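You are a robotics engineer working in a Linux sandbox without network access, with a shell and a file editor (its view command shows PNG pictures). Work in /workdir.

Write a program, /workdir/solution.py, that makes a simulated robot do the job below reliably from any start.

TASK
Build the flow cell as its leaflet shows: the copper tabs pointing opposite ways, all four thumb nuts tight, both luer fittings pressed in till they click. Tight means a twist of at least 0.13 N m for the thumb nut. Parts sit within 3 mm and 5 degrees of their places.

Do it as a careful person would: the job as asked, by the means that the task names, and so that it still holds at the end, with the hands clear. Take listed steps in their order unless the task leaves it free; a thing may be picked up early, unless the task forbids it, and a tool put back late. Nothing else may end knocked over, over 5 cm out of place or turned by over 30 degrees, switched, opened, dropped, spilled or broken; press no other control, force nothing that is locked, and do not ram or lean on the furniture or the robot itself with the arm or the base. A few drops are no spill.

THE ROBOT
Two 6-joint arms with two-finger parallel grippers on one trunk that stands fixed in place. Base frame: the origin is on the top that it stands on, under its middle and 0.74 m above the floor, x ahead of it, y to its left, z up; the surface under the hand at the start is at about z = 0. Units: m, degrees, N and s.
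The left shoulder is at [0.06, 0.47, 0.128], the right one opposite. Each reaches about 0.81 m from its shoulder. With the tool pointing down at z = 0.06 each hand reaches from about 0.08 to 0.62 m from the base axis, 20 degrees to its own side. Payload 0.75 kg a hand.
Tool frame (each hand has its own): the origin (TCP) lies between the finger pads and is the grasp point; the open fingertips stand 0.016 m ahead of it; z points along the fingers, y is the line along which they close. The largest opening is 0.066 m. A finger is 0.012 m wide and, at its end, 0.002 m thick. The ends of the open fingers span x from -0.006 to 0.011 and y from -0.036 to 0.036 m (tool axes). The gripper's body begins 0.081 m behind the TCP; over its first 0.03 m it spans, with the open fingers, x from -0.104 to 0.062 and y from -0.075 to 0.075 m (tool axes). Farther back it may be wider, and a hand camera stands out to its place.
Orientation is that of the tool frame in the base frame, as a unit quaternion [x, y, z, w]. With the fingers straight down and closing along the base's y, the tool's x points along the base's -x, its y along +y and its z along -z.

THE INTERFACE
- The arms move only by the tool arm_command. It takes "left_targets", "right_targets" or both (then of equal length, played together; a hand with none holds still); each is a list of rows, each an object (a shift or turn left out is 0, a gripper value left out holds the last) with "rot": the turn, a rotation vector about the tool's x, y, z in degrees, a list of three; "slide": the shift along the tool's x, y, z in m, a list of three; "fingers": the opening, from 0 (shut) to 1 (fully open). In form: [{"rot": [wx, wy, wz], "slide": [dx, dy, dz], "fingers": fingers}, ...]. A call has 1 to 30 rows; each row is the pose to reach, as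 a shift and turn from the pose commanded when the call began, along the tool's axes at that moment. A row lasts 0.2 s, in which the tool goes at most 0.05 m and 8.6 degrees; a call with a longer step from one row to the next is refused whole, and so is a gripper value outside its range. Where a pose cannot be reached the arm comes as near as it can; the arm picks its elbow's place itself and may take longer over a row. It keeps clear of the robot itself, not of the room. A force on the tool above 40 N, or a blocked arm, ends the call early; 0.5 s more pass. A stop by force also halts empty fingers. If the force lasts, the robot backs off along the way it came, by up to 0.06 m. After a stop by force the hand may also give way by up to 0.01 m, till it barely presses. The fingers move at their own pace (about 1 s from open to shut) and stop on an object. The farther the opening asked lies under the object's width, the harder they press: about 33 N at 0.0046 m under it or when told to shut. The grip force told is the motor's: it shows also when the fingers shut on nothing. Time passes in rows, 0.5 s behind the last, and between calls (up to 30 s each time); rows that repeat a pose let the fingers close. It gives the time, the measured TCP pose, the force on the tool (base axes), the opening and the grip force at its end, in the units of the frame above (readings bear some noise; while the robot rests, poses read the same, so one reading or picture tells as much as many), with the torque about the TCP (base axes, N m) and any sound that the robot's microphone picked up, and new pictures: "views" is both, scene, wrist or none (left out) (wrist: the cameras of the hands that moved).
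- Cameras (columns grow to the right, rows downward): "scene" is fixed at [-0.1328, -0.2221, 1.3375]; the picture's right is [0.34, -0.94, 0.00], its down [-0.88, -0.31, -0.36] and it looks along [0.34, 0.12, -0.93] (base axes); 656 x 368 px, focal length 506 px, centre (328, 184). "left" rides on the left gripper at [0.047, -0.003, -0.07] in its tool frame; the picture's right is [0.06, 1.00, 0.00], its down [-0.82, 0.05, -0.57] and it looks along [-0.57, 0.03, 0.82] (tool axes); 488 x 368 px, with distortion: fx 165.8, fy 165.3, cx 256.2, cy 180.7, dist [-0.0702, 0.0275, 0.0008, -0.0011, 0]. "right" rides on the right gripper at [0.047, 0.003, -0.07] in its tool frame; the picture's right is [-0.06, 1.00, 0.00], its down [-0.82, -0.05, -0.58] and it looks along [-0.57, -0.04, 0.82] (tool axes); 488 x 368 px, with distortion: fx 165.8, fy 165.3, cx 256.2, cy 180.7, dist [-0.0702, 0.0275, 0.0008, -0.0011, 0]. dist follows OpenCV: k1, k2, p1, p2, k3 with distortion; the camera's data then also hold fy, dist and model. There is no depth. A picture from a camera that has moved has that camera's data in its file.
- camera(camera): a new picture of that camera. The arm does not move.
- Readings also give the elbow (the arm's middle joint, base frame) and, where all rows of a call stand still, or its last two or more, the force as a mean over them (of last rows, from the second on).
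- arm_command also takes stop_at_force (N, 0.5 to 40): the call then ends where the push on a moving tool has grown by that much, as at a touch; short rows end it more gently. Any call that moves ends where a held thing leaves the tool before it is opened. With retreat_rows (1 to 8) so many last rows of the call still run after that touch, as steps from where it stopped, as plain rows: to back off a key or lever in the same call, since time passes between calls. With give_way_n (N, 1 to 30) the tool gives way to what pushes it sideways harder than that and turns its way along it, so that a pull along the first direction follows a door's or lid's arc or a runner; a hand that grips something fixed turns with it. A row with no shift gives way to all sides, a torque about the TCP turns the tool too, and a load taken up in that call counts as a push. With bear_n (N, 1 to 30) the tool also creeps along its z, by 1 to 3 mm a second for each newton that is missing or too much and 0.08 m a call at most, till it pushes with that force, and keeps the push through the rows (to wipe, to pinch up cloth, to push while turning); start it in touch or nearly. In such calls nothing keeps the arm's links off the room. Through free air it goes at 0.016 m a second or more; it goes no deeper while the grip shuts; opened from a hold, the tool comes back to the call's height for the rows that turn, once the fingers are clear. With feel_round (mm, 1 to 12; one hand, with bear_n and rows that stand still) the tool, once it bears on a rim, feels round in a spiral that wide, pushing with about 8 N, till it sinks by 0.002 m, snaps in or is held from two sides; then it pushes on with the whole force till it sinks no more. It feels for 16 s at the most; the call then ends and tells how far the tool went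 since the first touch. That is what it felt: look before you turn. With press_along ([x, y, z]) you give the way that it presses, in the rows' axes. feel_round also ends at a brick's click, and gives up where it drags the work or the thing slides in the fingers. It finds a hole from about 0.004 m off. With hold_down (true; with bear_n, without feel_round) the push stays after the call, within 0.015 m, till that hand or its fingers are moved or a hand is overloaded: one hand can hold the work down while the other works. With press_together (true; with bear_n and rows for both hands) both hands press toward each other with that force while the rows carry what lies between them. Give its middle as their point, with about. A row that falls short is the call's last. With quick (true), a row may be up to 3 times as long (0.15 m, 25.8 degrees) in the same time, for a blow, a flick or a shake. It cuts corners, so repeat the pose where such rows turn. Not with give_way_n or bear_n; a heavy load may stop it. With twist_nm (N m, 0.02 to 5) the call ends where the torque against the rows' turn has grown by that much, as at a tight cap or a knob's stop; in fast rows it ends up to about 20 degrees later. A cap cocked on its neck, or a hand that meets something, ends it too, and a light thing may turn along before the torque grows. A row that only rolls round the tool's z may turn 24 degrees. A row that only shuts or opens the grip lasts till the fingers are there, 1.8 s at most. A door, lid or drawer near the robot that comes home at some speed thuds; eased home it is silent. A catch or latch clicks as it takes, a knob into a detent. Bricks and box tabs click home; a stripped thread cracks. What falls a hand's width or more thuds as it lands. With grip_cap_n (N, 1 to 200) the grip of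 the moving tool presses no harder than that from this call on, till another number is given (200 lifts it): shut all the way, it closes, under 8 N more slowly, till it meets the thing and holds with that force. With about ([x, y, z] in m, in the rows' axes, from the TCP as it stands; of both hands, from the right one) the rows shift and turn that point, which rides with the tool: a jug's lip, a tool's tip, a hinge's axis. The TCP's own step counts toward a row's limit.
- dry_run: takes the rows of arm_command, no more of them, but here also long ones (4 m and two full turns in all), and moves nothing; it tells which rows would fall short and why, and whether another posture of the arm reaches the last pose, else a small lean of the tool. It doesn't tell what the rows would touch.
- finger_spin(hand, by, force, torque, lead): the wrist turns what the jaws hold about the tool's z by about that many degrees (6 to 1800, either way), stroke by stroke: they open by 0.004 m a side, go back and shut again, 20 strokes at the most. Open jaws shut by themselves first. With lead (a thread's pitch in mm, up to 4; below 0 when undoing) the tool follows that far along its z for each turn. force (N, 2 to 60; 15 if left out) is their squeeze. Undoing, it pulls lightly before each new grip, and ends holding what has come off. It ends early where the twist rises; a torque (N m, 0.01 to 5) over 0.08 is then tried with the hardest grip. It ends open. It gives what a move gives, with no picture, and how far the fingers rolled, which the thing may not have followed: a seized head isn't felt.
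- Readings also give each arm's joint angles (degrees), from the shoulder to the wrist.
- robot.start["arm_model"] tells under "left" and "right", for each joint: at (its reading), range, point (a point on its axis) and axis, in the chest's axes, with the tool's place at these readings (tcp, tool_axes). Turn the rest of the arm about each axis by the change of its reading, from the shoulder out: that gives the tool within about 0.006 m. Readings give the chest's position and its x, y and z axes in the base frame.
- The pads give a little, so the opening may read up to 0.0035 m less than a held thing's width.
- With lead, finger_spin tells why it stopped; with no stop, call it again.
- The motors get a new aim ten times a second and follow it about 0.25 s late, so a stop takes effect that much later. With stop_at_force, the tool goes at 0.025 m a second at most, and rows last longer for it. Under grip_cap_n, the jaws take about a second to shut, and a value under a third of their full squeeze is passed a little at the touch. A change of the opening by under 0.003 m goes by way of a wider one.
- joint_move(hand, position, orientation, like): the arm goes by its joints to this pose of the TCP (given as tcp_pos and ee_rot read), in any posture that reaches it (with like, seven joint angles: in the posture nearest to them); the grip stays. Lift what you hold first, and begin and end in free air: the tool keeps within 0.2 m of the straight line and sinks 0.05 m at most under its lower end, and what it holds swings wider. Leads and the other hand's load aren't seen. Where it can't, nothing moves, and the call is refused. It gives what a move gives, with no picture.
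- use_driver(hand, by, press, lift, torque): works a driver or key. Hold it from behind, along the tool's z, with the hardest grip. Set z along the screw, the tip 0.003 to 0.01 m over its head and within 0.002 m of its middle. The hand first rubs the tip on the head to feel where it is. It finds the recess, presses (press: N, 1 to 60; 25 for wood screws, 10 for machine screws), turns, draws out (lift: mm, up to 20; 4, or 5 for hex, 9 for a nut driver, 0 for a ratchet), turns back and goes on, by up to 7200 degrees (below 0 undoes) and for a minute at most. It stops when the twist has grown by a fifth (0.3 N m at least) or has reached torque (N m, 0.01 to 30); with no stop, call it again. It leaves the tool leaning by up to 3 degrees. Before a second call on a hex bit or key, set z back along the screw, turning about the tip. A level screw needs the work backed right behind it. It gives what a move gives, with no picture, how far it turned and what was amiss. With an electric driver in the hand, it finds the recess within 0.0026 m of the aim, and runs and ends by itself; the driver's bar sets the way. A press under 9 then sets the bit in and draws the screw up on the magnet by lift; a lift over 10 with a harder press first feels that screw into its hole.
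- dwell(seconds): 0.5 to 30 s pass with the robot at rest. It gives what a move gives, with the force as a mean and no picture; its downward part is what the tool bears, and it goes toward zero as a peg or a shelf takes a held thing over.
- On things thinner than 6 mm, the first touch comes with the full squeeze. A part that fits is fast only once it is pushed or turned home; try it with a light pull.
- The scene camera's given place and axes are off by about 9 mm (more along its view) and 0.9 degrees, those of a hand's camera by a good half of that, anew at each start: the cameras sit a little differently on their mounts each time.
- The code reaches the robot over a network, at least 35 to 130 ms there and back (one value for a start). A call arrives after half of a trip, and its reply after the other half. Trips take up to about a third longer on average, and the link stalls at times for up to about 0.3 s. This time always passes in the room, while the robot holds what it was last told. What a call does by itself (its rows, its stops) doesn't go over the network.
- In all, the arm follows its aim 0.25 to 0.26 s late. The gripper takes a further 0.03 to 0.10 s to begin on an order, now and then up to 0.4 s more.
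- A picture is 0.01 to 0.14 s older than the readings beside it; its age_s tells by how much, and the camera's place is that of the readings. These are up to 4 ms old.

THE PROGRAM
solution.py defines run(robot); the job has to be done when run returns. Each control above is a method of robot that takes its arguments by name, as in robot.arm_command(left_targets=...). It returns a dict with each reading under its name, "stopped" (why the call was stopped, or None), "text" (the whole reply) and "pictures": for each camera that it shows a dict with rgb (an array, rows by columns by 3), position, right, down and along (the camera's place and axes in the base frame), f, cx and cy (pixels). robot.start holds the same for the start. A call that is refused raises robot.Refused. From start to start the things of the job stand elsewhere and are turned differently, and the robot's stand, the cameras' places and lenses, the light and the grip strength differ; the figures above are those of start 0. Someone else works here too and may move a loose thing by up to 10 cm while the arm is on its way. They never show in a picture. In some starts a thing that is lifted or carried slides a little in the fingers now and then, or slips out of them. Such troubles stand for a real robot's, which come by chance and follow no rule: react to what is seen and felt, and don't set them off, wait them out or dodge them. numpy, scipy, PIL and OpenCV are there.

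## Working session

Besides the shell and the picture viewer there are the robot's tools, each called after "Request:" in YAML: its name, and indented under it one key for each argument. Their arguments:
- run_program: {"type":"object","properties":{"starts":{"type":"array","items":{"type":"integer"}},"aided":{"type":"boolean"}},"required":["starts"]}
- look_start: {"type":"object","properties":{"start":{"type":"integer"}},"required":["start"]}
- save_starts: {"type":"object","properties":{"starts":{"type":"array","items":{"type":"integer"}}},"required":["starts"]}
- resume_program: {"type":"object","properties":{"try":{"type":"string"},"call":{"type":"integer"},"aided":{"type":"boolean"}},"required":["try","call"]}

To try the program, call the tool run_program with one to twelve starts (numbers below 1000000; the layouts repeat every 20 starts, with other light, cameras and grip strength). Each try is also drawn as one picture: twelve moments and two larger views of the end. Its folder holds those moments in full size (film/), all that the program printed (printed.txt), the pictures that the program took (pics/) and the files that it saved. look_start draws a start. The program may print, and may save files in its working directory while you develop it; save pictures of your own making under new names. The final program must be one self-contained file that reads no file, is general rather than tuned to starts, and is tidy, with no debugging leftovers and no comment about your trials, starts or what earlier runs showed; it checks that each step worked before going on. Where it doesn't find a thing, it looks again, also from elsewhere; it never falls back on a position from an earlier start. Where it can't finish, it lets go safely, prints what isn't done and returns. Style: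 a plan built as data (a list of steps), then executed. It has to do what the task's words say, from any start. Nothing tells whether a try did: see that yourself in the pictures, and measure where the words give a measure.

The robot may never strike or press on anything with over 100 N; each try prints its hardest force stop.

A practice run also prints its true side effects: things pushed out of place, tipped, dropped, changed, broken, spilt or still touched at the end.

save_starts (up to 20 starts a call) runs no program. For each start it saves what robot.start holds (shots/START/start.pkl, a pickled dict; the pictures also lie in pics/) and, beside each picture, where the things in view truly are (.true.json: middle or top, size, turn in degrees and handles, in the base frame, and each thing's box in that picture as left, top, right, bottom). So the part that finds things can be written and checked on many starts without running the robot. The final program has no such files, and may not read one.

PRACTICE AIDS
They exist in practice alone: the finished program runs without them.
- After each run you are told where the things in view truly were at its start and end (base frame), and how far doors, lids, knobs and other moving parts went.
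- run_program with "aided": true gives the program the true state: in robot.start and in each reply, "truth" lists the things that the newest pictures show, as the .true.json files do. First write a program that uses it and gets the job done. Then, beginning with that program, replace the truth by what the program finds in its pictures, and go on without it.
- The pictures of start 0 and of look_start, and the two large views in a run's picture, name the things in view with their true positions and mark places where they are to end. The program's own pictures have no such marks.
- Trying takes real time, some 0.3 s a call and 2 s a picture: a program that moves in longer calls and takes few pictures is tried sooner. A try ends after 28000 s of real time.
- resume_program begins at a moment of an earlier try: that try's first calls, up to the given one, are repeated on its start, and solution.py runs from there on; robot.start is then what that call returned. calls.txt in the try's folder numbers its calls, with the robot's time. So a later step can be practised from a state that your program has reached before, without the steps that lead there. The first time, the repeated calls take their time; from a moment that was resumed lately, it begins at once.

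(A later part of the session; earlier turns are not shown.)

```bash
cd /workdir && cat src/c_view.py
```

```text
# ---------------------------------------------------------------- pictures

LEAST_SCORE = 0.45


@dataclass
class Fit:
    """Where a shape lies before a camera, the share of it in sight, and the share borne out."""
    pose: np.ndarray
    information: np.ndarray
    shown: float
    support: float


class View:
    """One picture with its lens, and what stands in the way in it."""

    def __init__(self, picture):
        self.rgb = np.asarray(picture["rgb"])[..., :3]
        self.image = cv2.GaussianBlur(self.rgb.astype(np.float32), (0, 0), 0.6)
        axes = np.column_stack([picture["right"], picture["down"], picture["along"]])
        self.pose = frame(picture["position"], Rotation.from_matrix(axes).as_matrix())
        self.focal = np.array([picture["f"], picture.get("fy", picture["f"])])
        self.centre = np.array([picture["cx"], picture["cy"]])
        self.lens = np.array(picture.get("dist", np.zeros(5)), float)
        self.clear = np.zeros(self.rgb.shape[:2], np.float32)
        self.clear[3:-3, 3:-3] = 1
        self.covers = []

    def pixels(self, points):
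        """Projects points that are given in the camera's frame."""
        depth = np.maximum(points[..., 2], 0.1 * np.abs(points[..., :2]).max(-1) + 1e-4)
        x, y = points[..., 0] / depth, points[..., 1] / depth
        k1, k2, p1, p2, k3 = self.lens
        r = x * x + y * y
        gain = 1 + r * (k1 + r * (k2 + r * k3))
        bent = [x * gain + 2 * p1 * x * y + p2 * (r + 2 * x * x),
                y * gain + 2 * p2 * x * y + p1 * (r + 2 * y * y)]
        return np.stack(bent, -1) * self.focal + self.centre

    @staticmethod
    def lookup(image, pixels, how=cv2.INTER_LINEAR):
        pixels = np.clip(pixels, -100, 2000).astype(np.float32)
        return cv2.remap(image, pixels[..., 0], pixels[..., 1], how)

    def block_out(self, outline):
        """Marks a polygon, given in the camera's frame, as hiding what is behind it."""
        rim = np.vstack([np.linspace(a, b, 6) for a, b in zip(outline, np.roll(outline, -1, 0))])
        cv2.fillPoly(self.clear, [np.clip(self.pixels(rim), -3000, 3000).astype(np.int32)], 0)

    def cover(self, pose, boxes, margin=0.0):
        """Marks boxes, given in the frame of a pose, as hiding what is in and behind them."""
        self.covers += [(inverse(self.pose) @ pose @ middle, half + margin) for middle, half in boxes]

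    def shows(self, points):
        """Which of the points, in the camera's frame, are in plain sight."""
        flat = points.reshape(-1, 3)
        seen = self.lookup(self.clear, self.pixels(points)).ravel() > 0.99
        for pose, half in self.covers:
            seen &= ~hidden(flat, np.zeros(3), pose, half)
        return seen.reshape(points.shape[:-1])

    def trace(self, pose, edges, reach):
        """Looks across each edge sample for the picture's edge: its place, normal and clarity."""
        pixels = self.pixels(apply(pose, edges[:, :3]))
        along = unit(self.pixels(apply(pose, edges[:, :3] + 1e-4 * edges[:, 3:6])) - pixels)
        normal = np.c_[along[:, 1], -along[:, 0]]
        steps = np.arange(-reach - 1, reach + 1.01, 0.5)
        profile = self.lookup(self.image, pixels[:, None] + steps[:, None] * normal[:, None],
                              cv2.INTER_CUBIC)
        change = profile[:, 2:] - profile[:, :-2]
        grey = change.mean(2)
        slope = np.sqrt(grey ** 2 + 4 * change.var(2)) * (grey * edges[:, 7:] <= 0)
        peak = (slope[:, 1:-1] >= slope[:, :-2]) & (slope[:, 1:-1] > slope[:, 2:])
        merit = peak * np.sqrt(slope[:, 1:-1]) * np.exp(-0.5 * (steps[2:-2] / reach) ** 2)
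        rows, best = np.arange(len(edges)), merit.argmax(1) + 1
        before, at, after = (slope[rows, best + i] for i in (-1, 0, 1))
        shift = np.clip(0.25 * (before - after) / np.minimum(before - 2 * at + after, -1e-6), -1, 1)
        contrast = at / (profile[rows, best + 1].mean(1) + 40)
        clarity = np.clip((contrast - 0.015) / 0.035, 0, 1) * peak.any(1)
        return pixels + (steps[best + 1] + shift)[:, None] * normal, normal, clarity

    def fit(self, pose, shape, spread, reaches=(5, 4, 3, 2, 1.5), start=None):
        """Lays a shape's edges on the picture's, near a pose known with the covariance spread."""
        first, prior = pose, np.linalg.inv(spread)
        pose = pose if start is None else start
        nudges = [twist(step) for step in np.eye(6) * 1e-5]
        for reach in reaches:
            edges = shape(inverse(pose)[:3, 3])
            whole = edges[:, 6].sum()
            edges = edges[self.shows(apply(pose, edges[None, :, :3]))[0] & (edges[:, 6] > 0)]
            if len(edges) < 8:
                return Fit(first, np.zeros((6, 6)), 0.0, 0.0)
            found, normal, clarity = self.trace(pose, edges, reach)
            for width in (0.6, 0.35, 0.35):
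                poses = [pose] + [pose @ nudge for nudge in nudges]
                pixels = self.pixels(np.stack([apply(each, edges[:, :3]) for each in poses]))
                misses = ((pixels - found) * normal).sum(2)
                miss, slope = misses[0], (misses[1:] - misses[0]).T / 1e-5
                weight = edges[:, 6] * clarity / (1 + (miss / (width * reach)) ** 2) ** 2
                weight /= 0.2 + 0.004 * weight.sum()
                information = slope.T @ (slope * weight[:, None])
                pull = slope.T @ (weight * miss) + prior @ untwist(inverse(first) @ pose)
                pose = pose @ twist(-np.linalg.solve(information + prior, pull))
        support = np.average(clarity * (np.abs(miss) < 0.9), weights=edges[:, 6])
        return Fit(pose, information, edges[:, 6].sum() / whole, support)

    def grope(self, pose, shape, spread, samples=1500, count=4):
        """Like fit, for a first pose that may be far off: tries the best of many poses round it."""
        steps = 1.3 * np.random.default_rng(0).multivariate_normal(np.zeros(6), spread, samples)
        poses = np.array([pose @ twist(step) for step in steps])
        edges = shape(inverse(pose)[:3, 3])
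        edges = edges[edges[:, 6] > 0.3]
        points = edges[:, :3] @ poses[:, :3, :3].transpose(0, 2, 1) + poses[:, None, :3, 3]
        pixels = self.pixels(points)
        along = self.pixels(points + 1e-4 * edges[:, 3:6] @ poses[:, :3, :3].transpose(0, 2, 1))
        x, y = np.moveaxis(unit(along - pixels), -1, 0)
        field = self.lookup(cv2.GaussianBlur(edge_directions(self.image), (0, 0), 1.2), pixels)
        seen = self.lookup(self.clear, pixels)
        agreement = (field[..., 0] * (y * y - x * x) - field[..., 1] * 2 * x * y) * seen
        scores = agreement.sum(1) / (seen.sum(1) + 0.2 * len(edges))
        starts = [pose, *poses[np.argsort(-scores)[:count]]]
        return max((self.fit(pose, shape, spread, start=start) for start in starts),
                   key=lambda fit: fit.support * np.sqrt(fit.shown))

    def silhouette(self, pose, edges, shifts):
        """How well edges part a dark shape from a lighter ground, for each shift of the camera."""
        points = apply(pose, edges[:, :3]) - shifts[:, None]
        pixels = self.pixels(points)
        along = unit(self.pixels(points + 1e-4 * edges[:, 3:6] @ pose[:3, :3].T) - pixels)
        aside = 2.5 * np.stack([-along[..., 1], along[..., 0]], -1)
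        light = cv2.GaussianBlur(np.log(self.image.max(2) + 30), (0, 0), 1.2)
        contrast = self.lookup(light, pixels + aside) - self.lookup(light, pixels - aside)
        return np.clip(contrast, -1, 1).mean(1)

    @cached_property
    def tones(self):
        """Lightness, redness and yellowness as logarithms, against the picture's plain grey."""
        logs = np.log(self.image + 4)
        light = logs.mean(2)
        plain = (np.ptp(logs, axis=2) < 0.25) & (self.clear > 0)
        logs -= np.median(logs[plain & (light >= np.percentile(light[plain], 35))], 0)
        return np.dstack([logs.mean(2), logs[..., 0] - logs[..., 1], logs[..., 1] - logs[..., 2]])

    def paint(self, kind):
        """How well each pixel has the colour of a kind of part, from zero to one."""
        light, red, yellow = np.moveaxis(self.tones, -1, 0)
        strength = np.hypot(red, yellow)
        if kind not in HUES:
            dark = DARKNESS.get(kind)
            shade = ramp(light, dark + 0.25, dark) if dark else ramp(light, -0.4, -0.1)
            return (shade * ramp(strength, 0.19, 0.1)).astype(np.float32)
        off = np.abs(wrap(np.degrees(np.arctan2(yellow, red)) - HUES[kind]))
        paint = ramp(off, 22, 11) * ramp(strength, 0.1, 0.3)
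        glare = ramp(self.image.min(2), 225, 250) * (kind in SHINY)
        return np.maximum(paint, 0.5 * glare).astype(np.float32)

    def from_above(self, ground, z, size, grain):
        """Where a grid on the plane z of a frame lies in the picture, and where it is clear."""
        x, y = np.meshgrid(*(np.arange(-half, half + 1) * grain for half in size))
        points = apply(inverse(self.pose) @ ground, np.dstack([x, y, np.full_like(x, z)]))
        return self.pixels(points), cv2.erode(self.shows(points).astype(np.float32), np.ones((3, 3)))

    def match(self, part, ground, span, grain, count):
        """The poses round ground at which a part's outline and colour match best: (score, pose)."""
        faces = part.faces()
        radius = max(np.hypot(*face[:, :2].T).max() for face in faces)
        margin = int((radius + 0.009) / grain) + 1
        size = np.round(np.broadcast_to(span, 2) / grain).astype(int)
        grids = [self.from_above(ground, face[0, 2], size + margin, grain) for face in faces]
        fields = [edge_directions(self.lookup(self.image, pixels)) * clear[..., None] for pixels, clear in grids]
        paint = (self.lookup(self.paint(part.kind), grids[0][0]) - 0.5) * grids[0][1]
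        window = np.dstack(np.meshgrid(*[np.arange(-margin, margin + 1) * grain] * 2))
        symmetry = 1 if part.kind in ROUND else 360 if part.kind == "copper" else 180
        yaws = np.linspace(0, symmetry, int(np.radians(symmetry) * radius / (2.4 * grain)) + 1, endpoint=False)
        whole, scores = sum(len(face) for face in faces), []
        for yaw in yaws:
            turn, total, seen = level((0, 0, 0), yaw), 0, 0
            for face, directions, (_, clear) in zip(faces, fields, grids):
                column, row = (np.round(apply(turn, face[:, :3])[:, :2] / grain).astype(int) + margin).T
                x, y = apply(turn, face[:, 3:6])[:, :2].T
                stencil = np.zeros((*window.shape[:2], 3))
                np.add.at(stencil, (row, column), np.c_[y * y - x * x, -2 * x * y, x * x + y * y])
                total = total + correlate(directions, stencil[..., :2])
                seen = seen + correlate(clear, stencil[..., 2])
            colour = correlate(paint, colour_stencil(part.kind, window @ turn[:2, :2]))
            scores.append((total / np.maximum(0.75 * seen + 0.25 * whole, 0.5 * whole) + colour) / 2)
        best, turns, found = np.max(scores, 0), np.argmax(scores, 0), []
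        for _ in range(count):
            row, column = np.unravel_index(best.argmax(), best.shape)
            place = (np.array([column, row]) - size) * grain
            found.append((best[row, column], ground @ level((*place, 0), yaws[turns[row, column]])))
            cv2.circle(best, (int(column), int(row)), int(max(0.6 * radius, 0.02) / grain), -1, -1)
        return found

    def clutter(self, pose):
        """How unlike bare table the ground round a place is: near one in the leaflet's drawings."""
        pixels, clear = self.from_above(pose, 0.016, (24, 24), 1.7 * MM)
        radius = np.hypot(*np.mgrid[-24:25, -24:25]) * 1.7 * MM
        ring = (radius > 0.019) & (radius < 0.04) & (clear > 0)
        if not ring.any():
            return 1.0
        edges = np.linalg.norm(edge_directions(self.lookup(self.image, pixels)), axis=2)
        return ramp(np.median(edges[ring]), 0.02, 0.35)

    def recognise(self, kind, middle, span, grain):
        """The parts of a kind round a place, best first. Flat ones must outmatch all other kinds."""
        found = []
        for rival in [kind] if kind in ROUND else [*PLATES, "felt"]:
            ground = level((*middle, 0 if rival in ROUND else REST_HEIGHT))
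            fine = grain * (1 if rival in PLATES else 0.55)
            found += [Part(rival, pose, score - (0.3 * self.clutter(pose) if rival in ROUND else 0))
                      for score, pose in self.match(Part(rival, ground), ground, span, fine, 6)
                      if score > LEAST_SCORE]
        kept = []
        for part in sorted(found, key=lambda part: -part.score - 0.15 * (part.kind in PLATES)):
            if kind in ROUND or all(apart(part.pose, other.pose) > 0.045 for other in kept):
                kept.append(part)
        return [part for part in kept if part.kind == kind and part.score > LEAST_SCORE]


def colour_stencil(kind, points):
    """Weights that ask for a part's colour inside its outline, and for none round it."""
    depth = inset(kind, points)
    inside, outside = 1.0 * (depth > 1.2 * MM), 1.0 * ((depth < -3 * MM) & (depth > -9 * MM))
    middle = 1 + 3 * (np.abs(points) < WINDOW).all(-1) * (kind in PLATES)
    return inside * middle / (inside * middle).sum() - outside * middle / (outside * middle).sum()


def correlate(image, stencil):
    return cv2.matchTemplate(image.astype(np.float32), stencil.astype(np.float32), cv2.TM_CCORR)


def edge_directions(image):
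    """For each pixel the doubled angle of the edge there, as a vector of length up to one."""
    grey = image.mean(2, keepdims=True)
    image = (grey + 2 * (image - grey)) / (cv2.blur(grey, (3, 3))[..., None] + 40)
    gx, gy = cv2.Sobel(image, -1, 1, 0) / 8, cv2.Sobel(image, -1, 0, 1) / 8
    xx, yy, xy = (gx * gx).mean(2), (gy * gy).mean(2), (gx * gy).mean(2)
    return cv2.GaussianBlur(np.dstack([xx - yy, 2 * xy]) / (xx + yy + 0.0008)[..., None], (0, 0), 0.7)


def spread_of(shifts, turns):
    """A covariance of poses from standard deviations in mm and degrees."""
    shifts, turns = np.broadcast_to(shifts, 3), np.broadcast_to(turns, 3)
    return np.diag(np.r_[shifts * MM, np.radians(turns)] ** 2)
```

```bash
cd /workdir && cat src/d_arm.py
```

```text
# ---------------------------------------------------------------- arms

LIVE_JOINTS = [0, 1, 3, 4, 5, 6]
UPPER_ARM, FOREARM, HAND, ELBOW_KINK = 0.306, 0.300, 0.200, np.radians(11.3)
LONGEST_REACH = 0.599
FRICTION = np.radians([0.3, 0.55, 0.42, 0.15, 0.1, 0.33])
STIFFNESS = np.array([43.0, 265.0, 227.0, 10.0, 37.0, 10.0])
CARRY_HEIGHT = 0.135


class Chain:
    """The kinematics of one arm."""

    def __init__(self, model, chest):
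        self.rest = np.radians(model["at"])[LIVE_JOINTS]
        self.limits = np.radians(model["range"])[LIVE_JOINTS]
        self.points = np.array(model["point"])[LIVE_JOINTS] + chest
        self.axes = unit(np.array(model["axis"])[LIVE_JOINTS])
        axes = Rotation.from_matrix(np.array(model["tool_axes"]).T).as_matrix()
        self.tool = frame(model["tcp"] + chest, axes)
        self.shoulder = self.points[1]

    def forward(self, joints):
        """The tool's pose and its Jacobian."""
        pose, axes, points = np.eye(4), [], []
        for axis, point, angle in zip(self.axes, self.points, joints - self.rest):
            axes.append(pose[:3, :3] @ axis)
            points.append(apply(pose, point))
            turn = cv2.Rodrigues(axis * angle)[0]
            pose = pose @ frame(point - turn @ point, turn)
        pose = pose @ self.tool
        return pose, np.vstack([np.cross(axes, pose[:3, 3] - points).T, np.transpose(axes)])

    def solve(self, pose, joints=None):
        """The joint angles for a pose, starting from the given ones."""
        joints = self.guess(pose) if joints is None else joints
        for _ in range(15):
            here, jacobian = self.forward(joints)
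            turn = Rotation.from_matrix(pose[:3, :3] @ here[:3, :3].T).as_rotvec()
            miss = np.r_[pose[:3, 3] - here[:3, 3], turn]
            if np.abs(miss).max() < 1e-5:
                break
            step = np.linalg.solve(jacobian.T @ jacobian + 1e-6 * np.eye(6), jacobian.T @ miss)
            joints = joints + step / max(1.0, np.abs(step).max() / 0.4)
        return joints

    def wrist(self, pose):
        """From the shoulder to the wrist."""
        return pose[:3, 3] - HAND * pose[:3, 2] - self.shoulder

    def bearing(self, pose):
        x, y, _ = self.wrist(pose)
        return np.degrees(np.arctan2(y, x))

    def guess(self, pose):
        wrist = self.wrist(pose)
        span = np.clip(np.linalg.norm(wrist), 0.1, LONGEST_REACH)
        spread = np.arccos(span / (UPPER_ARM + FOREARM))
        slope = np.arctan2(np.hypot(*wrist[:2]), wrist[2])
        sense, bearing = self.axes[0, 2], self.bearing(pose)
        return np.array([sense * np.radians(bearing), slope - spread - ELBOW_KINK,
                         2 * spread + ELBOW_KINK, 0, np.pi - slope - spread,
                         sense * np.radians(wrap(bearing - heading(pose)))])

    def within_reach(self, pose):
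        """The pose, shifted along the table into the ring that the arm can work in."""
        wrist = self.wrist(pose)
        farthest = np.sqrt(max(LONGEST_REACH ** 2 - wrist[2] ** 2, 0.04))
        radius = np.hypot(*wrist[:2])
        shift = (np.clip(radius, 0.14, farthest) - radius) * unit(wrist[:2])
        return frame((*shift, 0)) @ pose

    def strain(self, pose):
        """Zero for a comfortable pose, one and more at the ends of reach or of a joint's range."""
        stretch = (np.linalg.norm(self.wrist(pose)) - 0.55) / (LONGEST_REACH - 0.55)
        if stretch >= 1:
            return stretch
        joints = self.solve(pose)
        room = np.minimum(joints - self.limits[:, 0], self.limits[:, 1] - joints).min()
        return max(0.0, stretch, (25 - np.degrees(room)) / 15, (30 - np.degrees(joints[4])) / 15,
                   (0.19 - np.hypot(*self.wrist(pose)[:2])) / 0.05)


class Arm:
    """One arm and its camera.

    The motors read the joints wrongly by steady offsets and the camera sits off its stated
    place. Both errors are learnt from what the camera sees (a Kalman filter), so that all
    poses given to and taken from this class are true ones.
    """

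    def __init__(self, robot, side):
        self.robot, self.side = robot, side
        start = robot.start
        self.chain = Chain(start["arm_model"][side], np.array(start["chest position"]))
        self.offsets, self.sag, self.sense = np.zeros(6), np.zeros(6), np.zeros(6)
        self.sounds, self.idle = "", 0.0
        self.take(start)
        self.aim = self.read
        self.mount = inverse(self.read) @ View(start["pictures"][side]).pose
        self.doubt = np.zeros((18, 18))
        self.doubt[:6, :6] = np.diag(np.radians([0.8, 0.6, 0.8, 2, 2, 3.5]) ** 2)
        self.doubt[6:12, 6:12] = spread_of(5, 0.4)
        self.seen_from = self.joints
        self.load = self.hold = None

    # ---- state

    def take(self, reply):
        side = self.side
        turn = Rotation.from_quat(reply[side + "_ee_rot"]).as_matrix()
        self.read = frame(reply[side + "_tcp_pos"], turn)
        self.joints = self.chain.solve(self.read, np.radians(reply[side + "_joint angles"])[LIVE_JOINTS])
        self.opening, self.push = reply[side + "_grip_width"], reply[side + "_wrist_force"][2]
        self.torque = -np.dot(reply[side + "_torque"], turn[:, 2])
        self.sounds += reply.get("heard") or ""
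        self.reply = reply

    @property
    def pose(self):
        return self.chain.forward(self.joints + self.offsets)[0]

    def upright(self, place, rolled=0.0):
        """The pose that points straight down at a place, with the wrist rolled by so much."""
        return pointing_down(place, self.chain.bearing(pointing_down(place)) - rolled)

    def joints_for(self, pose, near=None):
        near = self.joints if near is None else near
        return self.chain.solve(pose, near + self.offsets) - self.offsets

    def aim_for(self, joints, sense):
        """The command under which joints that move the given ways get to these angles."""
        return self.chain.forward(joints + self.sag + sense * FRICTION)[0]

    # ---- motion

    def send(self, aims, opening=None, **options):
        """Plays commanded poses, a row each; tells whether they ran to their end."""
        self.sense = np.zeros(6)
        for first in range(0, len(aims), 20):
            rows = []
            for aim in aims[first:first + 20]:
                step = untwist(inverse(self.aim) @ aim)
                rows.append({"slide": step[:3].tolist(), "rot": np.degrees(step[3:]).tolist()})
                if opening is not None:
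                    rows[-1]["fingers"] = float(np.clip(opening / FULL_OPENING, 0, 1))
            self.take(self.robot.arm_command(**{self.side + "_targets": rows}, **options))
            self.aim = self.read if self.reply["stopped"] else aim
            if self.load and self.opening < GRIP_WIDTH[self.load.kind] - 6 * MM:
                part, self.load = self.load, None
                log("   DROP", part.kind, "from", xyz(part.pose), "at", xyz(self.pose), self.reply.get("heard"), self.reply["stopped"])  #dev
                raise Dropped(f"the {part.kind} slipped out of the fingers")
            if self.reply["stopped"]:
                return False
        return True

    def follow(self, poses, opening=None, free=True, **options):
        """Goes through true poses, leading each joint by its friction."""
        path = [self.joints]
        for pose in poses:
            path.append(self.joints_for(pose, path[-1]))
        sense, aims = self.sense, [self.aim]
        for before, joints in zip(path, path[1:]):
            moving = np.abs(path[-1] - path[0]) + np.abs(joints - before) > np.radians(0.15)
            sense = np.where(moving & (joints != before), np.sign(joints - before), sense)
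            aims += in_rows(aims[-1], self.aim_for(joints, sense))
        done = self.send(aims[1:] + aims[-1:], opening, **options)
        if done:
            self.sense = sense
            if free:
                gain = 0.5 * (np.abs(path[-1] - path[max(len(path) - 4, 0)]) > np.radians(1))
                self.sag = np.clip(self.sag + gain * (path[-1] - self.joints), -0.03, 0.03)
        return done

    def glide(self, goal, step=0.02, **options):
        """A straight move."""
        here = self.pose
        way = untwist(inverse(here) @ goal)
        count = int(max(np.linalg.norm(way[:3]) / step, np.linalg.norm(way[3:]) / 0.12)) + 1
        shares = np.arange(1, count + 1) / count
        return self.follow([self.chain.within_reach(between(here, goal, s)) for s in shares], **options)

    def travel(self, goal, opening=None):
        """Goes up to carrying height, across and down, turning the way the wrist allows."""
        chain, here = self.chain, self.pose
        goal = chain.within_reach(goal)
        height = max(CARRY_HEIGHT, min(here[2, 3], goal[2, 3]))
        first, last = (raised(end, max(height - end[2, 3], 0)) for end in (here, goal))
        yaws = [chain.bearing(end) + wrap(heading(end) - chain.bearing(end)) for end in (first, last)]
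        leans = [level((0, 0, 0), -yaw) @ frame(rotation=end[:3, :3])
                 for yaw, end in zip(yaws, (first, last))]
        turn = abs(yaws[1] - yaws[0]) + abs(lean(first) - lean(last))
        count = int(max(np.linalg.norm(last[:3, 3] - first[:3, 3]) / 0.035, turn / 7)) + 1
        poses = climb(here, first)
        for share in np.arange(1, count + 1) / count:
            place = first[:3, 3] + share * (last[:3, 3] - first[:3, 3])
            poses.append(level(place, yaws[0] + share * (yaws[1] - yaws[0])) @ between(*leans, share))
        poses += poses[-1:] + climb(last, goal)
        return self.follow([chain.within_reach(pose) for pose in poses], opening)

    def run_up(self, goal, beyond=0.0):
        """Draws back upward and eases down to a pose, so that all joints slide as they arrive.

        With beyond, it then goes on straight down by so much.
        """
        joints = self.joints_for(goal)
        rise = self.joints_for(raised(goal, 0.01), joints) - joints
        side = np.where(np.abs(rise) > np.radians(0.25), np.sign(rise), -self.sense + (self.sense == 0))
        back = rise + side * np.maximum(np.radians(0.6) - np.abs(rise), 0)
        path = [joints + share * back for share in (0.85, 0.7, 0.55, 0.4, 0.27, 0.15, 0.06, 0)]
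        path += [joints - rise * depth / 0.01 for depth in np.linspace(0, beyond, int(beyond / 0.0015) + 2)[1:]]
        aims = [self.aim]
        for step, sense in [(joints + back, side)] * 2 + [(step, -side) for step in path]:
            aims += in_rows(aims[-1], self.aim_for(step, sense))
        done = self.send(aims[1:])
        self.sense = -side * done
        return joints

    def settle(self, goal, tolerance=0.7 * MM, tries=5):
        """Comes to rest at a pose, trying over again till it is close enough.

        The joints stick, so they cannot creep there; but a run-up ends much the same each time.
        """
        for attempt in range(tries):
            joints = self.run_up(goal)
            if self.reply["stopped"]:
                return False
            self.idle, miss = self.push, self.pose[:3, 3] - goal[:3, 3]
            gain = 0.9 if np.linalg.norm(miss) > 2.5 * MM else max(0.7 / (1 + attempt / 2), 0.35)
            self.sag = np.clip(self.sag + gain * (joints - self.joints), -0.03, 0.03)
            log("   settle", attempt, miss * 1000, round(wrap(heading(self.pose) - heading(goal)), 1))  #dev
            if np.hypot(*miss[:2]) < tolerance and abs(miss[2]) < 2 * MM:
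                return True
        return False

    def sink(self, height, push):
        """Goes on down to a height, or till the tool bears harder by push than when it settled."""
        left = self.pose[2, 3] - height + 6 * MM
        while self.push < self.idle + push and left > 0 and self.pose[2, 3] > height + 1.5 * MM:
            way, sense = min(self.pose[2, 3] - height, 4 * MM), self.sense
            if not self.send([raised(self.aim, -way * share) for share in (0.33, 0.66, 1, 1)]):
                return
            self.sense, left = sense, left - way

    def fingers(self, opening):
        sense = self.sense
        self.send([self.aim], opening)
        self.sense = sense

    @property
    def rolled(self):
        """The last joint's angle in degrees, counted round the tool's z."""
        return np.degrees(self.joints[5]) * np.sign(self.chain.axes[5] @ self.chain.tool[:3, 2])

    def roll(self, by, step=23, **options):
        """Turns the tool round its z."""
        count = int(np.ceil(abs(by) / step))
        return self.send([self.aim @ level((0, 0, 0), by * (i + 1) / count) for i in range(count)], **options)

    def wring(self):
        """Turns the tool on a little, and tells the torque that it takes."""
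        self.roll(6, 2)
        return self.torque

    # ---- sight

    def look(self):
        """A picture from the hand, with the fingers and the load marked as being in the way."""
        view = View(self.robot.camera(camera=self.side)["pictures"][self.side])
        view.pose = self.pose @ self.mount
        for outline in finger_outlines(self.opening):
            view.block_out(apply(inverse(self.mount), outline))
        if self.load:
            self.study_load(view)
        self.drift()
        return view

    def study_load(self, view):
        """Measures how the load sits in the fingers, and marks it as being in the way."""
        shape, pose = self.load.outline, inverse(self.mount) @ self.hold
        if self.load.kind in PLATES:
            fit = view.fit(pose, shape, spread_of(1, 3))
        else:
            fit = view.fit(pose, shape, spread_of(0.25, 0.3), (2, 1.5, 1.5))
        if fit.support < 0.75:
            wide = view.grope(pose, shape, spread_of((3, 1, 3), (2, 6, 1)))
            log("   grope", round(fit.support, 2), round(wide.support, 2))  #dev
            fit = wide if wide.support > fit.support + 0.1 else fit
        log("   load", round(fit.support, 2), round(fit.shown, 2), show(inverse(self.hold) @ self.mount @ fit.pose))  #dev
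        if fit.support > 0.55:
            self.hold = self.mount @ fit.pose
        view.cover(self.pose @ self.hold, self.load.boxes())

    def find_mount(self, views):
        """Learns where the camera sits from the fingers in its pictures: (view, opening) pairs."""
        line = np.arange(-21, 21.1, 1.5) * MM
        shifts = np.stack(np.meshgrid(line, line, line), -1).reshape(-1, 3)
        scores = sum(view.silhouette(inverse(self.mount), finger_edges(opening)[::2], shifts)
                     for view, opening in views)
        for _ in range(8):
            shift = shifts[scores.argmax()]
            scores[np.linalg.norm(shifts - shift, axis=1) < 3 * MM] = -np.inf
            tool, spread, support = inverse(self.mount @ frame(shift)), spread_of(3, 0.3), 1.0
            for view, opening in views:
                fit = view.fit(tool, lambda eye: finger_edges(opening), spread)
                tool, spread = fit.pose, np.linalg.inv(np.linalg.inv(spread) + fit.information)
                support = min(support, fit.support)
            log("   mount", _, round(support, 2))  #dev
            if support > 0.75:
                self.mount = inverse(tool)
                self.doubt[6:12, 6:12] = spread_of(0.4, 0.3)
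                return True
        return False

    def expect(self, spread):
        """Begins to watch another part, whose pose is known with the covariance spread."""
        self.doubt[12:, :] = self.doubt[:, 12:] = 0
        self.doubt[12:, 12:] = spread

    def sensitivity(self, pose):
        """How a part's pose before the camera changes with each quantity that is learnt."""
        tool, jacobian = self.chain.forward(self.joints + self.offsets)
        camera = tool @ self.mount
        axes = np.c_[jacobian[3:], np.zeros((3, 3)), camera[:3, :3]]
        shifts = np.c_[jacobian[:3], camera[:3, :3], np.zeros((3, 3))]
        pivots = np.array([tool[:3, 3]] * 6 + [camera[:3, 3]] * 6)
        shifts = shifts + np.cross(axes.T, pose[:3, 3] - pivots).T
        back = pose[:3, :3].T
        return np.c_[-np.vstack([back @ shifts, back @ axes]), np.eye(6)]

    def drift(self):
        """Lets the offsets grow less certain with the way that the joints have gone."""
        way = np.abs(self.joints - self.seen_from)
        way = np.minimum(way + 0.2 * way.sum(), 1.0)
        self.doubt[:6, :6] += np.diag((np.radians(0.02) + 0.003 * way) ** 2)
        self.seen_from = self.joints

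    def behold(self, view, part, pose, least=0.7):
        """Searches a picture for the watched part round a pose; tells whether it shows plainly."""
        slope = self.sensitivity(pose)
        fit = view.grope(inverse(view.pose) @ pose, part.edges, slope @ self.doubt @ slope.T)
        if fit.support < least or fit.shown < 0.55:
            log("   NOT SEEN", part.kind, round(fit.support, 2), round(fit.shown, 2))  #dev
            return False
        self.learn(view, part, pose, fit)
        return True

    def glimpse(self, view, part):
        """Learns what it can from the little that may show of a part whose pose is well known."""
        slope = self.sensitivity(part.pose)
        fit = view.fit(inverse(view.pose) @ part.pose, part.edges, slope @ self.doubt @ slope.T, (3, 2, 2, 1.5))
        if fit.support > 0.5:
            self.learn(view, part, part.pose, fit)
        else: log("   NOT SEEN glimpse", part.kind, round(fit.support, 2), round(fit.shown, 2))  #dev

    def learn(self, view, part, pose, fit):
        """Updates the calibration and the watched part's pose from a fit that began at pose."""
        slope = self.sensitivity(pose)
        spread = slope @ self.doubt @ slope.T
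        gain = self.doubt @ slope.T @ np.linalg.inv(spread)
        change = gain @ untwist(inverse(pose) @ view.pose @ fit.pose)
        left = np.linalg.inv(np.linalg.inv(spread) + fit.information)
        self.doubt = self.doubt - gain @ (spread - left) @ gain.T
        self.offsets = self.offsets + change[:6]
        log("   learn", part.kind, round(fit.support, 2), round(fit.shown, 2), "innov", show(inverse(pose) @ view.pose @ fit.pose), "offs", np.degrees(self.offsets), "sd", np.sqrt(np.diag(left))[:3] * 1e3)  #dev
        self.mount = self.mount @ twist(change[6:12])
        view.pose = self.pose @ self.mount
        part.pose = view.pose @ fit.pose
        log("      ->", xyz(part.pose))  #dev


def in_rows(start, goal):
    """Splits a commanded step into rows that are short enough."""
    way = untwist(inverse(start) @ goal)
    count = int(max(np.linalg.norm(way[:3]) / 0.047, np.degrees(np.linalg.norm(way[3:])) / 8.2)) + 1
    return [between(start, goal, (i + 1) / count) for i in range(count)]


def climb(start, goal):
    count = int(np.ceil(abs(goal[2, 3] - start[2, 3]) / 0.025))
    return [between(start, goal, (i + 1) / count) for i in range(count)]
```

```bash
cd /workdir && sed -n 1,290p src/f_skills.py
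```

```text
# ---------------------------------------------------------------- skills

PAD = 3.5 * MM
BITE = {"felt": 3.5 * MM, "nut": 10 * MM, "luer": 18 * MM, "end plate": 10 * MM}
LOOSELY = spread_of((8, 8, 0.7), (0.3, 0.3, 4))
ASKEW = spread_of((1.5, 1.5, 3), (4, 4, 1.5))
STACKED = spread_of((1, 1, 0.5), (0.3, 0.3, 1))
TRUNK = [solid((0.05, 0.05), 0, 0.06), solid((0.035, 0.035), 0, 0.3)]
WORK_AREA = (0.31, -0.1), (0.33, 0.62)
LOOKOUTS = ((0.27, 40), (0.25, 80), (0.42, 55), (0.42, 15), (0.25, -5))
SNUG, TIGHT, TIGHT_ENOUGH = 0.1, 0.19, 0.16
STROKE = 270
TOUCH = 5


def bite(kind):
    """How far below a part's top the fingertips reach."""
    return BITE.get(kind, 9 * MM)


def grip_on(kind, turn, tilt):
    """A tool pose in a part's frame that holds the part between the fingertips."""
    tips = HEIGHT[kind] - bite(kind)
    off_axis = 0 if kind == "nut" else PAD
    return pointing_down((0, 0, tips + 3 * MM), turn, tilt) @ frame((-off_axis, 0, 3 * MM - FINGERTIP))


def opening_for(kind):
    return min(GRIP_WIDTH[kind] + 12 * MM, FULL_OPENING)


def awkwardness(arm, pose):
    """How unfit a tool pose is for an arm, together with the pose above it."""
    turned = abs(wrap(heading(pose) - arm.chain.bearing(pose)))
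    above = at_height(pose, max(pose[2, 3] + 0.03, 0.115))
    return max(arm.chain.strain(pose), arm.chain.strain(above)) ** 2 + turned / 600


@dataclass
class Choice:
    """Which arm takes which part, by which grip, to which seat in the cell's frame."""
    cost: float
    arm: Arm
    part: Part
    grip: np.ndarray
    seat: np.ndarray


class Builder:
    """Knows where the parts lie and carries out the steps."""

    def __init__(self, robot):
        self.robot = robot
        self.arms = [Arm(robot, side) for side in ("right", "left")]
        self.cell = self.choice = None
        self.loose, self.missed, self.dips = [], [], 0

    # ---- getting about

    def outlook(self, arm, radius, inward):
        """A pose high over the table, so far from the shoulder and so many degrees inward."""
        yaw = -inward * np.sign(arm.chain.shoulder[1])
        return level((*arm.chain.shoulder[:2], 0.25), yaw) @ pointing_down((radius, 0, 0))

    def park(self, arm):
        goal = self.outlook(arm, 0.25, 10)
        if apart(arm.pose, goal) > 0.03 or arm.pose[2, 3] < 0.2:
            arm.travel(goal)

    def take_turn(self, arm):
        for other in self.arms:
            if other is not arm:
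                self.park(other)

    # ---- searching

    def surveys(self):
        """Pictures of the table from one place after another, each with the area that it shows."""
        self.take_turn(None)
        yield View(self.robot.camera(camera="scene")["pictures"]["scene"]), *WORK_AREA
        for arm in self.arms:
            self.take_turn(arm)
            for radius, inward in LOOKOUTS:
                arm.travel(self.outlook(arm, radius, inward), FULL_OPENING)
                yield arm.look(), self.outlook(arm, radius + 0.08, inward)[:2, 3], 0.22

    def search(self, kind):
        """The loose parts of a kind. If none is known, it looks till it sees one."""
        surveys = self.surveys()
        while not any(part.kind == kind for part in self.loose):
            view, middle, span = next(surveys, (None,) * 3)
            if view is None:
                self.missed = []
                raise Trouble(f"no {kind} is to be seen")
            view.cover(self.cell.pose, self.cell.boxes(), 0.01)
            for part in view.recognise(kind, middle, span, 3 * MM):
                part.score -= 0.2 * sum(other.kind == kind and apart(part.pose, other.pose) < 0.04
                                        for other in self.missed)
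                log("   candidate", kind, round(part.score, 2), xyz(part.pose))  #dev
                if part.score > LEAST_SCORE + 0.05:
                    self.loose.append(part)
        return [part for part in self.loose if part.kind == kind]

    def spot(self, arm, part):
        """Looks for a loose part where it is thought to be and round about."""
        view = arm.look()
        view.cover(self.cell.pose, self.cell.boxes())
        arm.expect(LOOSELY)
        found = view.recognise(part.kind, part.pose[:2, 3], 0.15, 2.5 * MM)
        found.sort(key=lambda other: 2 * apart(other.pose, part.pose) - other.score)
        log("   spot", part.kind, xyz(part.pose), [(round(p.score, 2), xyz(p.pose)[[0, 1, 3]]) for p in found])  #dev
        return any(arm.behold(view, part, other.pose) for other in found)

    def vantages(self, arm, view, tool):
        """Poses near the given one, first those from which the cell shows best past fingers and load."""
        cell, options = self.cell, []
        rim = apply(cell.pose, np.vstack([rectangle(SLAB + 12 * MM, SLAB_TOP),
                                          rectangle(PLATE + 8 * MM, cell.top())])[:, :3])
        for turn in (0, 40, -40, 80, -80):
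            for x in (-0.12, -0.06, -0.03, 0, 0.03, 0.06, 0.1):
                for y in (0, 0.06, -0.06, 0.1, -0.1, 0.14, -0.14):
                    stand = level((*cell.pose[:2, 3], 0.16), heading(tool) + turn)
                    pose = stand @ pointing_down((x, y, 0), 0, 180 - lean(tool))
                    shown = view.shows(apply(inverse(pose @ arm.mount), rim)[None]).mean()
                    options.append((1.5 * np.hypot(x, y) + abs(turn) / 600 - shown, pose))
        taken = []
        for _, pose in sorted(options, key=lambda option: option[0]):
            if all(apart(pose, other) > 0.07 for other in taken):
                if arm.chain.strain(pose) < 0.9 and not self.crowding(pose):
                    taken.append(pose)
                    yield pose

    def sight_cell(self, arm, view):
        """Measures the cell where it is thought to be, or else round about."""
        cell = self.cell
        arm.expect(LOOSELY)
        ground = level((*cell.pose[:2, 3], 0), heading(cell.pose))
        if arm.behold(view, cell, ground, 0.75):
            return True
        for _, pose in view.match(cell, ground, 0.16, 2 * MM, 3):
            turn = wrap(heading(pose) - heading(ground), 180)
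            if arm.behold(view, cell, level(pose[:3, 3], heading(ground) + turn), 0.6):
                return True
        return False

    def find_cell(self, arm, tool):
        """Gets a plain sight of the cell with the tool held much as given; tells whether it did."""
        view = arm.look()
        near = apart(arm.pose, self.cell.pose) < 0.1 and arm.pose[2, 3] > CARRY_HEIGHT - 0.01
        if near and not arm.load and self.sight_cell(arm, view):
            return True
        for pose in islice(self.vantages(arm, view, tool), 4):
            arm.travel(pose)
            if self.sight_cell(arm, arm.look()):
                return True
        return False

    def come_over(self, arm, tool):
        """Measures the cell anew and brings the tool to a pose in its frame, high over it."""
        if not self.find_cell(arm, self.cell.pose @ tool):
            raise Trouble("the base isn't where it was")
        arm.travel(self.cell.pose @ tool)
        self.watch(arm, self.cell)

    def watch(self, arm, target):
        """Measures the cell, or the topmost plate past the rods and what is on them."""
        view = arm.look()
        if target is not self.cell:
            view.cover(self.cell.pose, self.cell.rods() + self.cell.fittings())
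        arm.glimpse(view, target)

    def top_plate(self, arm):
        """Turns the arm's attention from the cell to its topmost plate."""
        plate = self.cell.plates()[-1]
        arm.expect(STACKED)
        return Part(plate.kind, self.cell.pose @ plate.pose)

    # ---- choosing

    def crowding(self, tool):
        """Zero if the hand's body is well clear of the trunk and the cell, one if it touches."""
        points = apply(tool, hand_points())
        tower, half = solid(PLATE, 0, ROD_TOP + 0.01)
        return ramp(min(gap(points, *box) for box in [*TRUNK, (self.cell.pose @ tower, half)]), 0.02, 0)

    def choose(self, part, place, ways, yaws):
        """The best way to bring a part to a place on the cell.

        The tool may arrive turned by any of the ways, and the part by any of the yaws.
        """
        options = []
        turns = range(0, 360, 30 if part.kind in ROUND else 180)
        for tilt in (0, 10, 20, 28, 35):
            grips = {turn: grip_on(part.kind, turn, tilt) for turn in turns}
            crowded = {turn: 2 * self.crowding(part.pose @ grips[turn]) for turn in turns}
            for arm in self.arms:
                taking = {turn: awkwardness(arm, part.pose @ grips[turn]) + crowded[turn] for turn in turns}
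                giving = {way: awkwardness(arm, self.cell.pose @ level(place, way) @ grips[0]) for way in ways}
                options += [Choice(taking[turn] + giving[way] + tilt / 50 - 4 * part.score,
                                   arm, part, grips[turn], level(place, way - turn))
                            for turn in turns for way in ways if not yaws or (way - turn) % 360 in yaws]
        return min(options, key=lambda option: option.cost)

    # ---- handling

    def fetch(self, kind, place, ways=(0, 180), yaws=()):
        """Brings a part over its place on the cell, and returns the arm and the part's seat."""
        if not any(arm.load for arm in self.arms):
            self.choice = self.approach(kind, place, ways, yaws)
            self.pick(self.choice.arm, self.choice.part, self.choice.grip)
        arm, seat = self.choice.arm, self.choice.seat
        self.come_over(arm, at_height(seat, ROD_TOP + 0.025) @ inverse(arm.hold))
        return arm, seat

    def approach(self, kind, place, ways, yaws):
        """Goes over a part of a kind with the arm that suits it, and returns how to take it."""
        spotted = None
        for _ in range(8):
            choice = min((self.choose(part, place, ways, yaws) for part in self.search(kind)),
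                         key=lambda choice: choice.cost)
            arm, part = choice.arm, choice.part
            log("CHOICE", kind, arm.side, round(choice.cost + 4 * part.score, 2), "tilt", round(180 - lean(choice.grip)), xyz(part.pose), "call", self.robot.n)  #dev
            if spotted == (arm, part):
                return choice
            self.take_turn(arm)
            for back in (0.02, 0.09):
                tool = at_height(part.pose @ choice.grip, CARRY_HEIGHT + 0.005)
                arm.travel(level(tool[:3, 3], heading(tool)) @ frame((-back, 0, 0))
                           @ pointing_down((0, 0, 0), 0, 180 - lean(tool)), FULL_OPENING)
                if self.spot(arm, part):
                    spotted, part.score = (arm, part), 1.5
                    break
            else:
                self.loose.remove(part)
                self.missed.append(part)
        raise Trouble(f"no {kind} stays in sight")

    def pick(self, arm, part, grip):
        clear = HEIGHT[part.kind] - (grip @ (PAD, 0, FINGERTIP, 1))[2] + 8 * MM
        above = raised(part.pose, clear + 0.02) @ grip
        if abs(wrap(heading(above) - heading(arm.pose))) > 20 or apart(above, arm.pose) > 0.05:
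            arm.travel(at_height(above, CARRY_HEIGHT))
        arm.glide(above, opening=opening_for(part.kind))
        for _ in range(3):
            if not arm.behold(arm.look(), part, part.pose):
                raise Trouble(f"the {part.kind} doesn't show from near by")
            way = apart(arm.pose, part.pose @ grip)
            arm.settle(raised(part.pose, clear) @ grip, 1.3 * MM, 5)
            if way < 6 * MM:
                break
        arm.glide(part.pose @ grip, 0.005, stop_at_force=15)
        log("   at grip", show(inverse(part.pose @ grip) @ arm.pose), arm.push)  #dev
        if arm.pose[2, 3] > (part.pose @ grip)[2, 3] + 4 * MM:
            raise Trouble(f"the fingers met something above the {part.kind}")
        if not self.close_on(arm, part.kind):
            arm.fingers(opening_for(part.kind))
            raise Trouble(f"the fingers didn't get hold of the {part.kind}")
        arm.load, arm.hold = part, inverse(arm.pose) @ part.pose
        arm.hold[1, 3] = 0
        self.loose.remove(part)
        self.dips = 0
        arm.glide(raised(arm.pose, 0.04), 0.008)

    def close_on(self, arm, kind):
        """Shuts the fingers, and tells whether they stopped at the width of the part."""
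        arm.fingers(0)
        log("   width", arm.opening, arm.reply[arm.side + "_grip_force"])  #dev
        return abs(arm.opening - GRIP_WIDTH[kind] + 1 * MM) < 3 * MM

    def measure(self, arm, target, place):
        """The load's pose in the frame of a place on the target, from a new picture."""
        self.watch(arm, target)
        miss = inverse(target.pose @ place) @ arm.pose @ arm.hold
        log("   miss", show(miss), arm.reply[arm.side + "_wrist_force"])  #dev
        return miss

    def align(self, arm, target, place, tolerance=0.9 * MM):
        """Holds the load at a place on the target, as the camera sees the two."""
        for _ in range(4):
            arm.settle(target.pose @ place @ inverse(arm.hold), tolerance, 4)
            miss = self.measure(arm, target, place)
            if np.hypot(*miss[:2, 3]) < tolerance + 0.3 * MM and lean(miss) < 2:
                if abs(heading(miss)) < 1 or arm.load.kind in ROUND:
                    return

    def dip(self, arm, target, mouth, aside, depth):
        """Lowers the load gently at a mouth, a pose in the target's frame; tells where it got to."""
        goal = target.pose @ mouth @ frame((*aside, 0)) @ inverse(arm.hold)
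        arm.run_up(raised(goal, 1 * MM), depth + 1 * MM)
```

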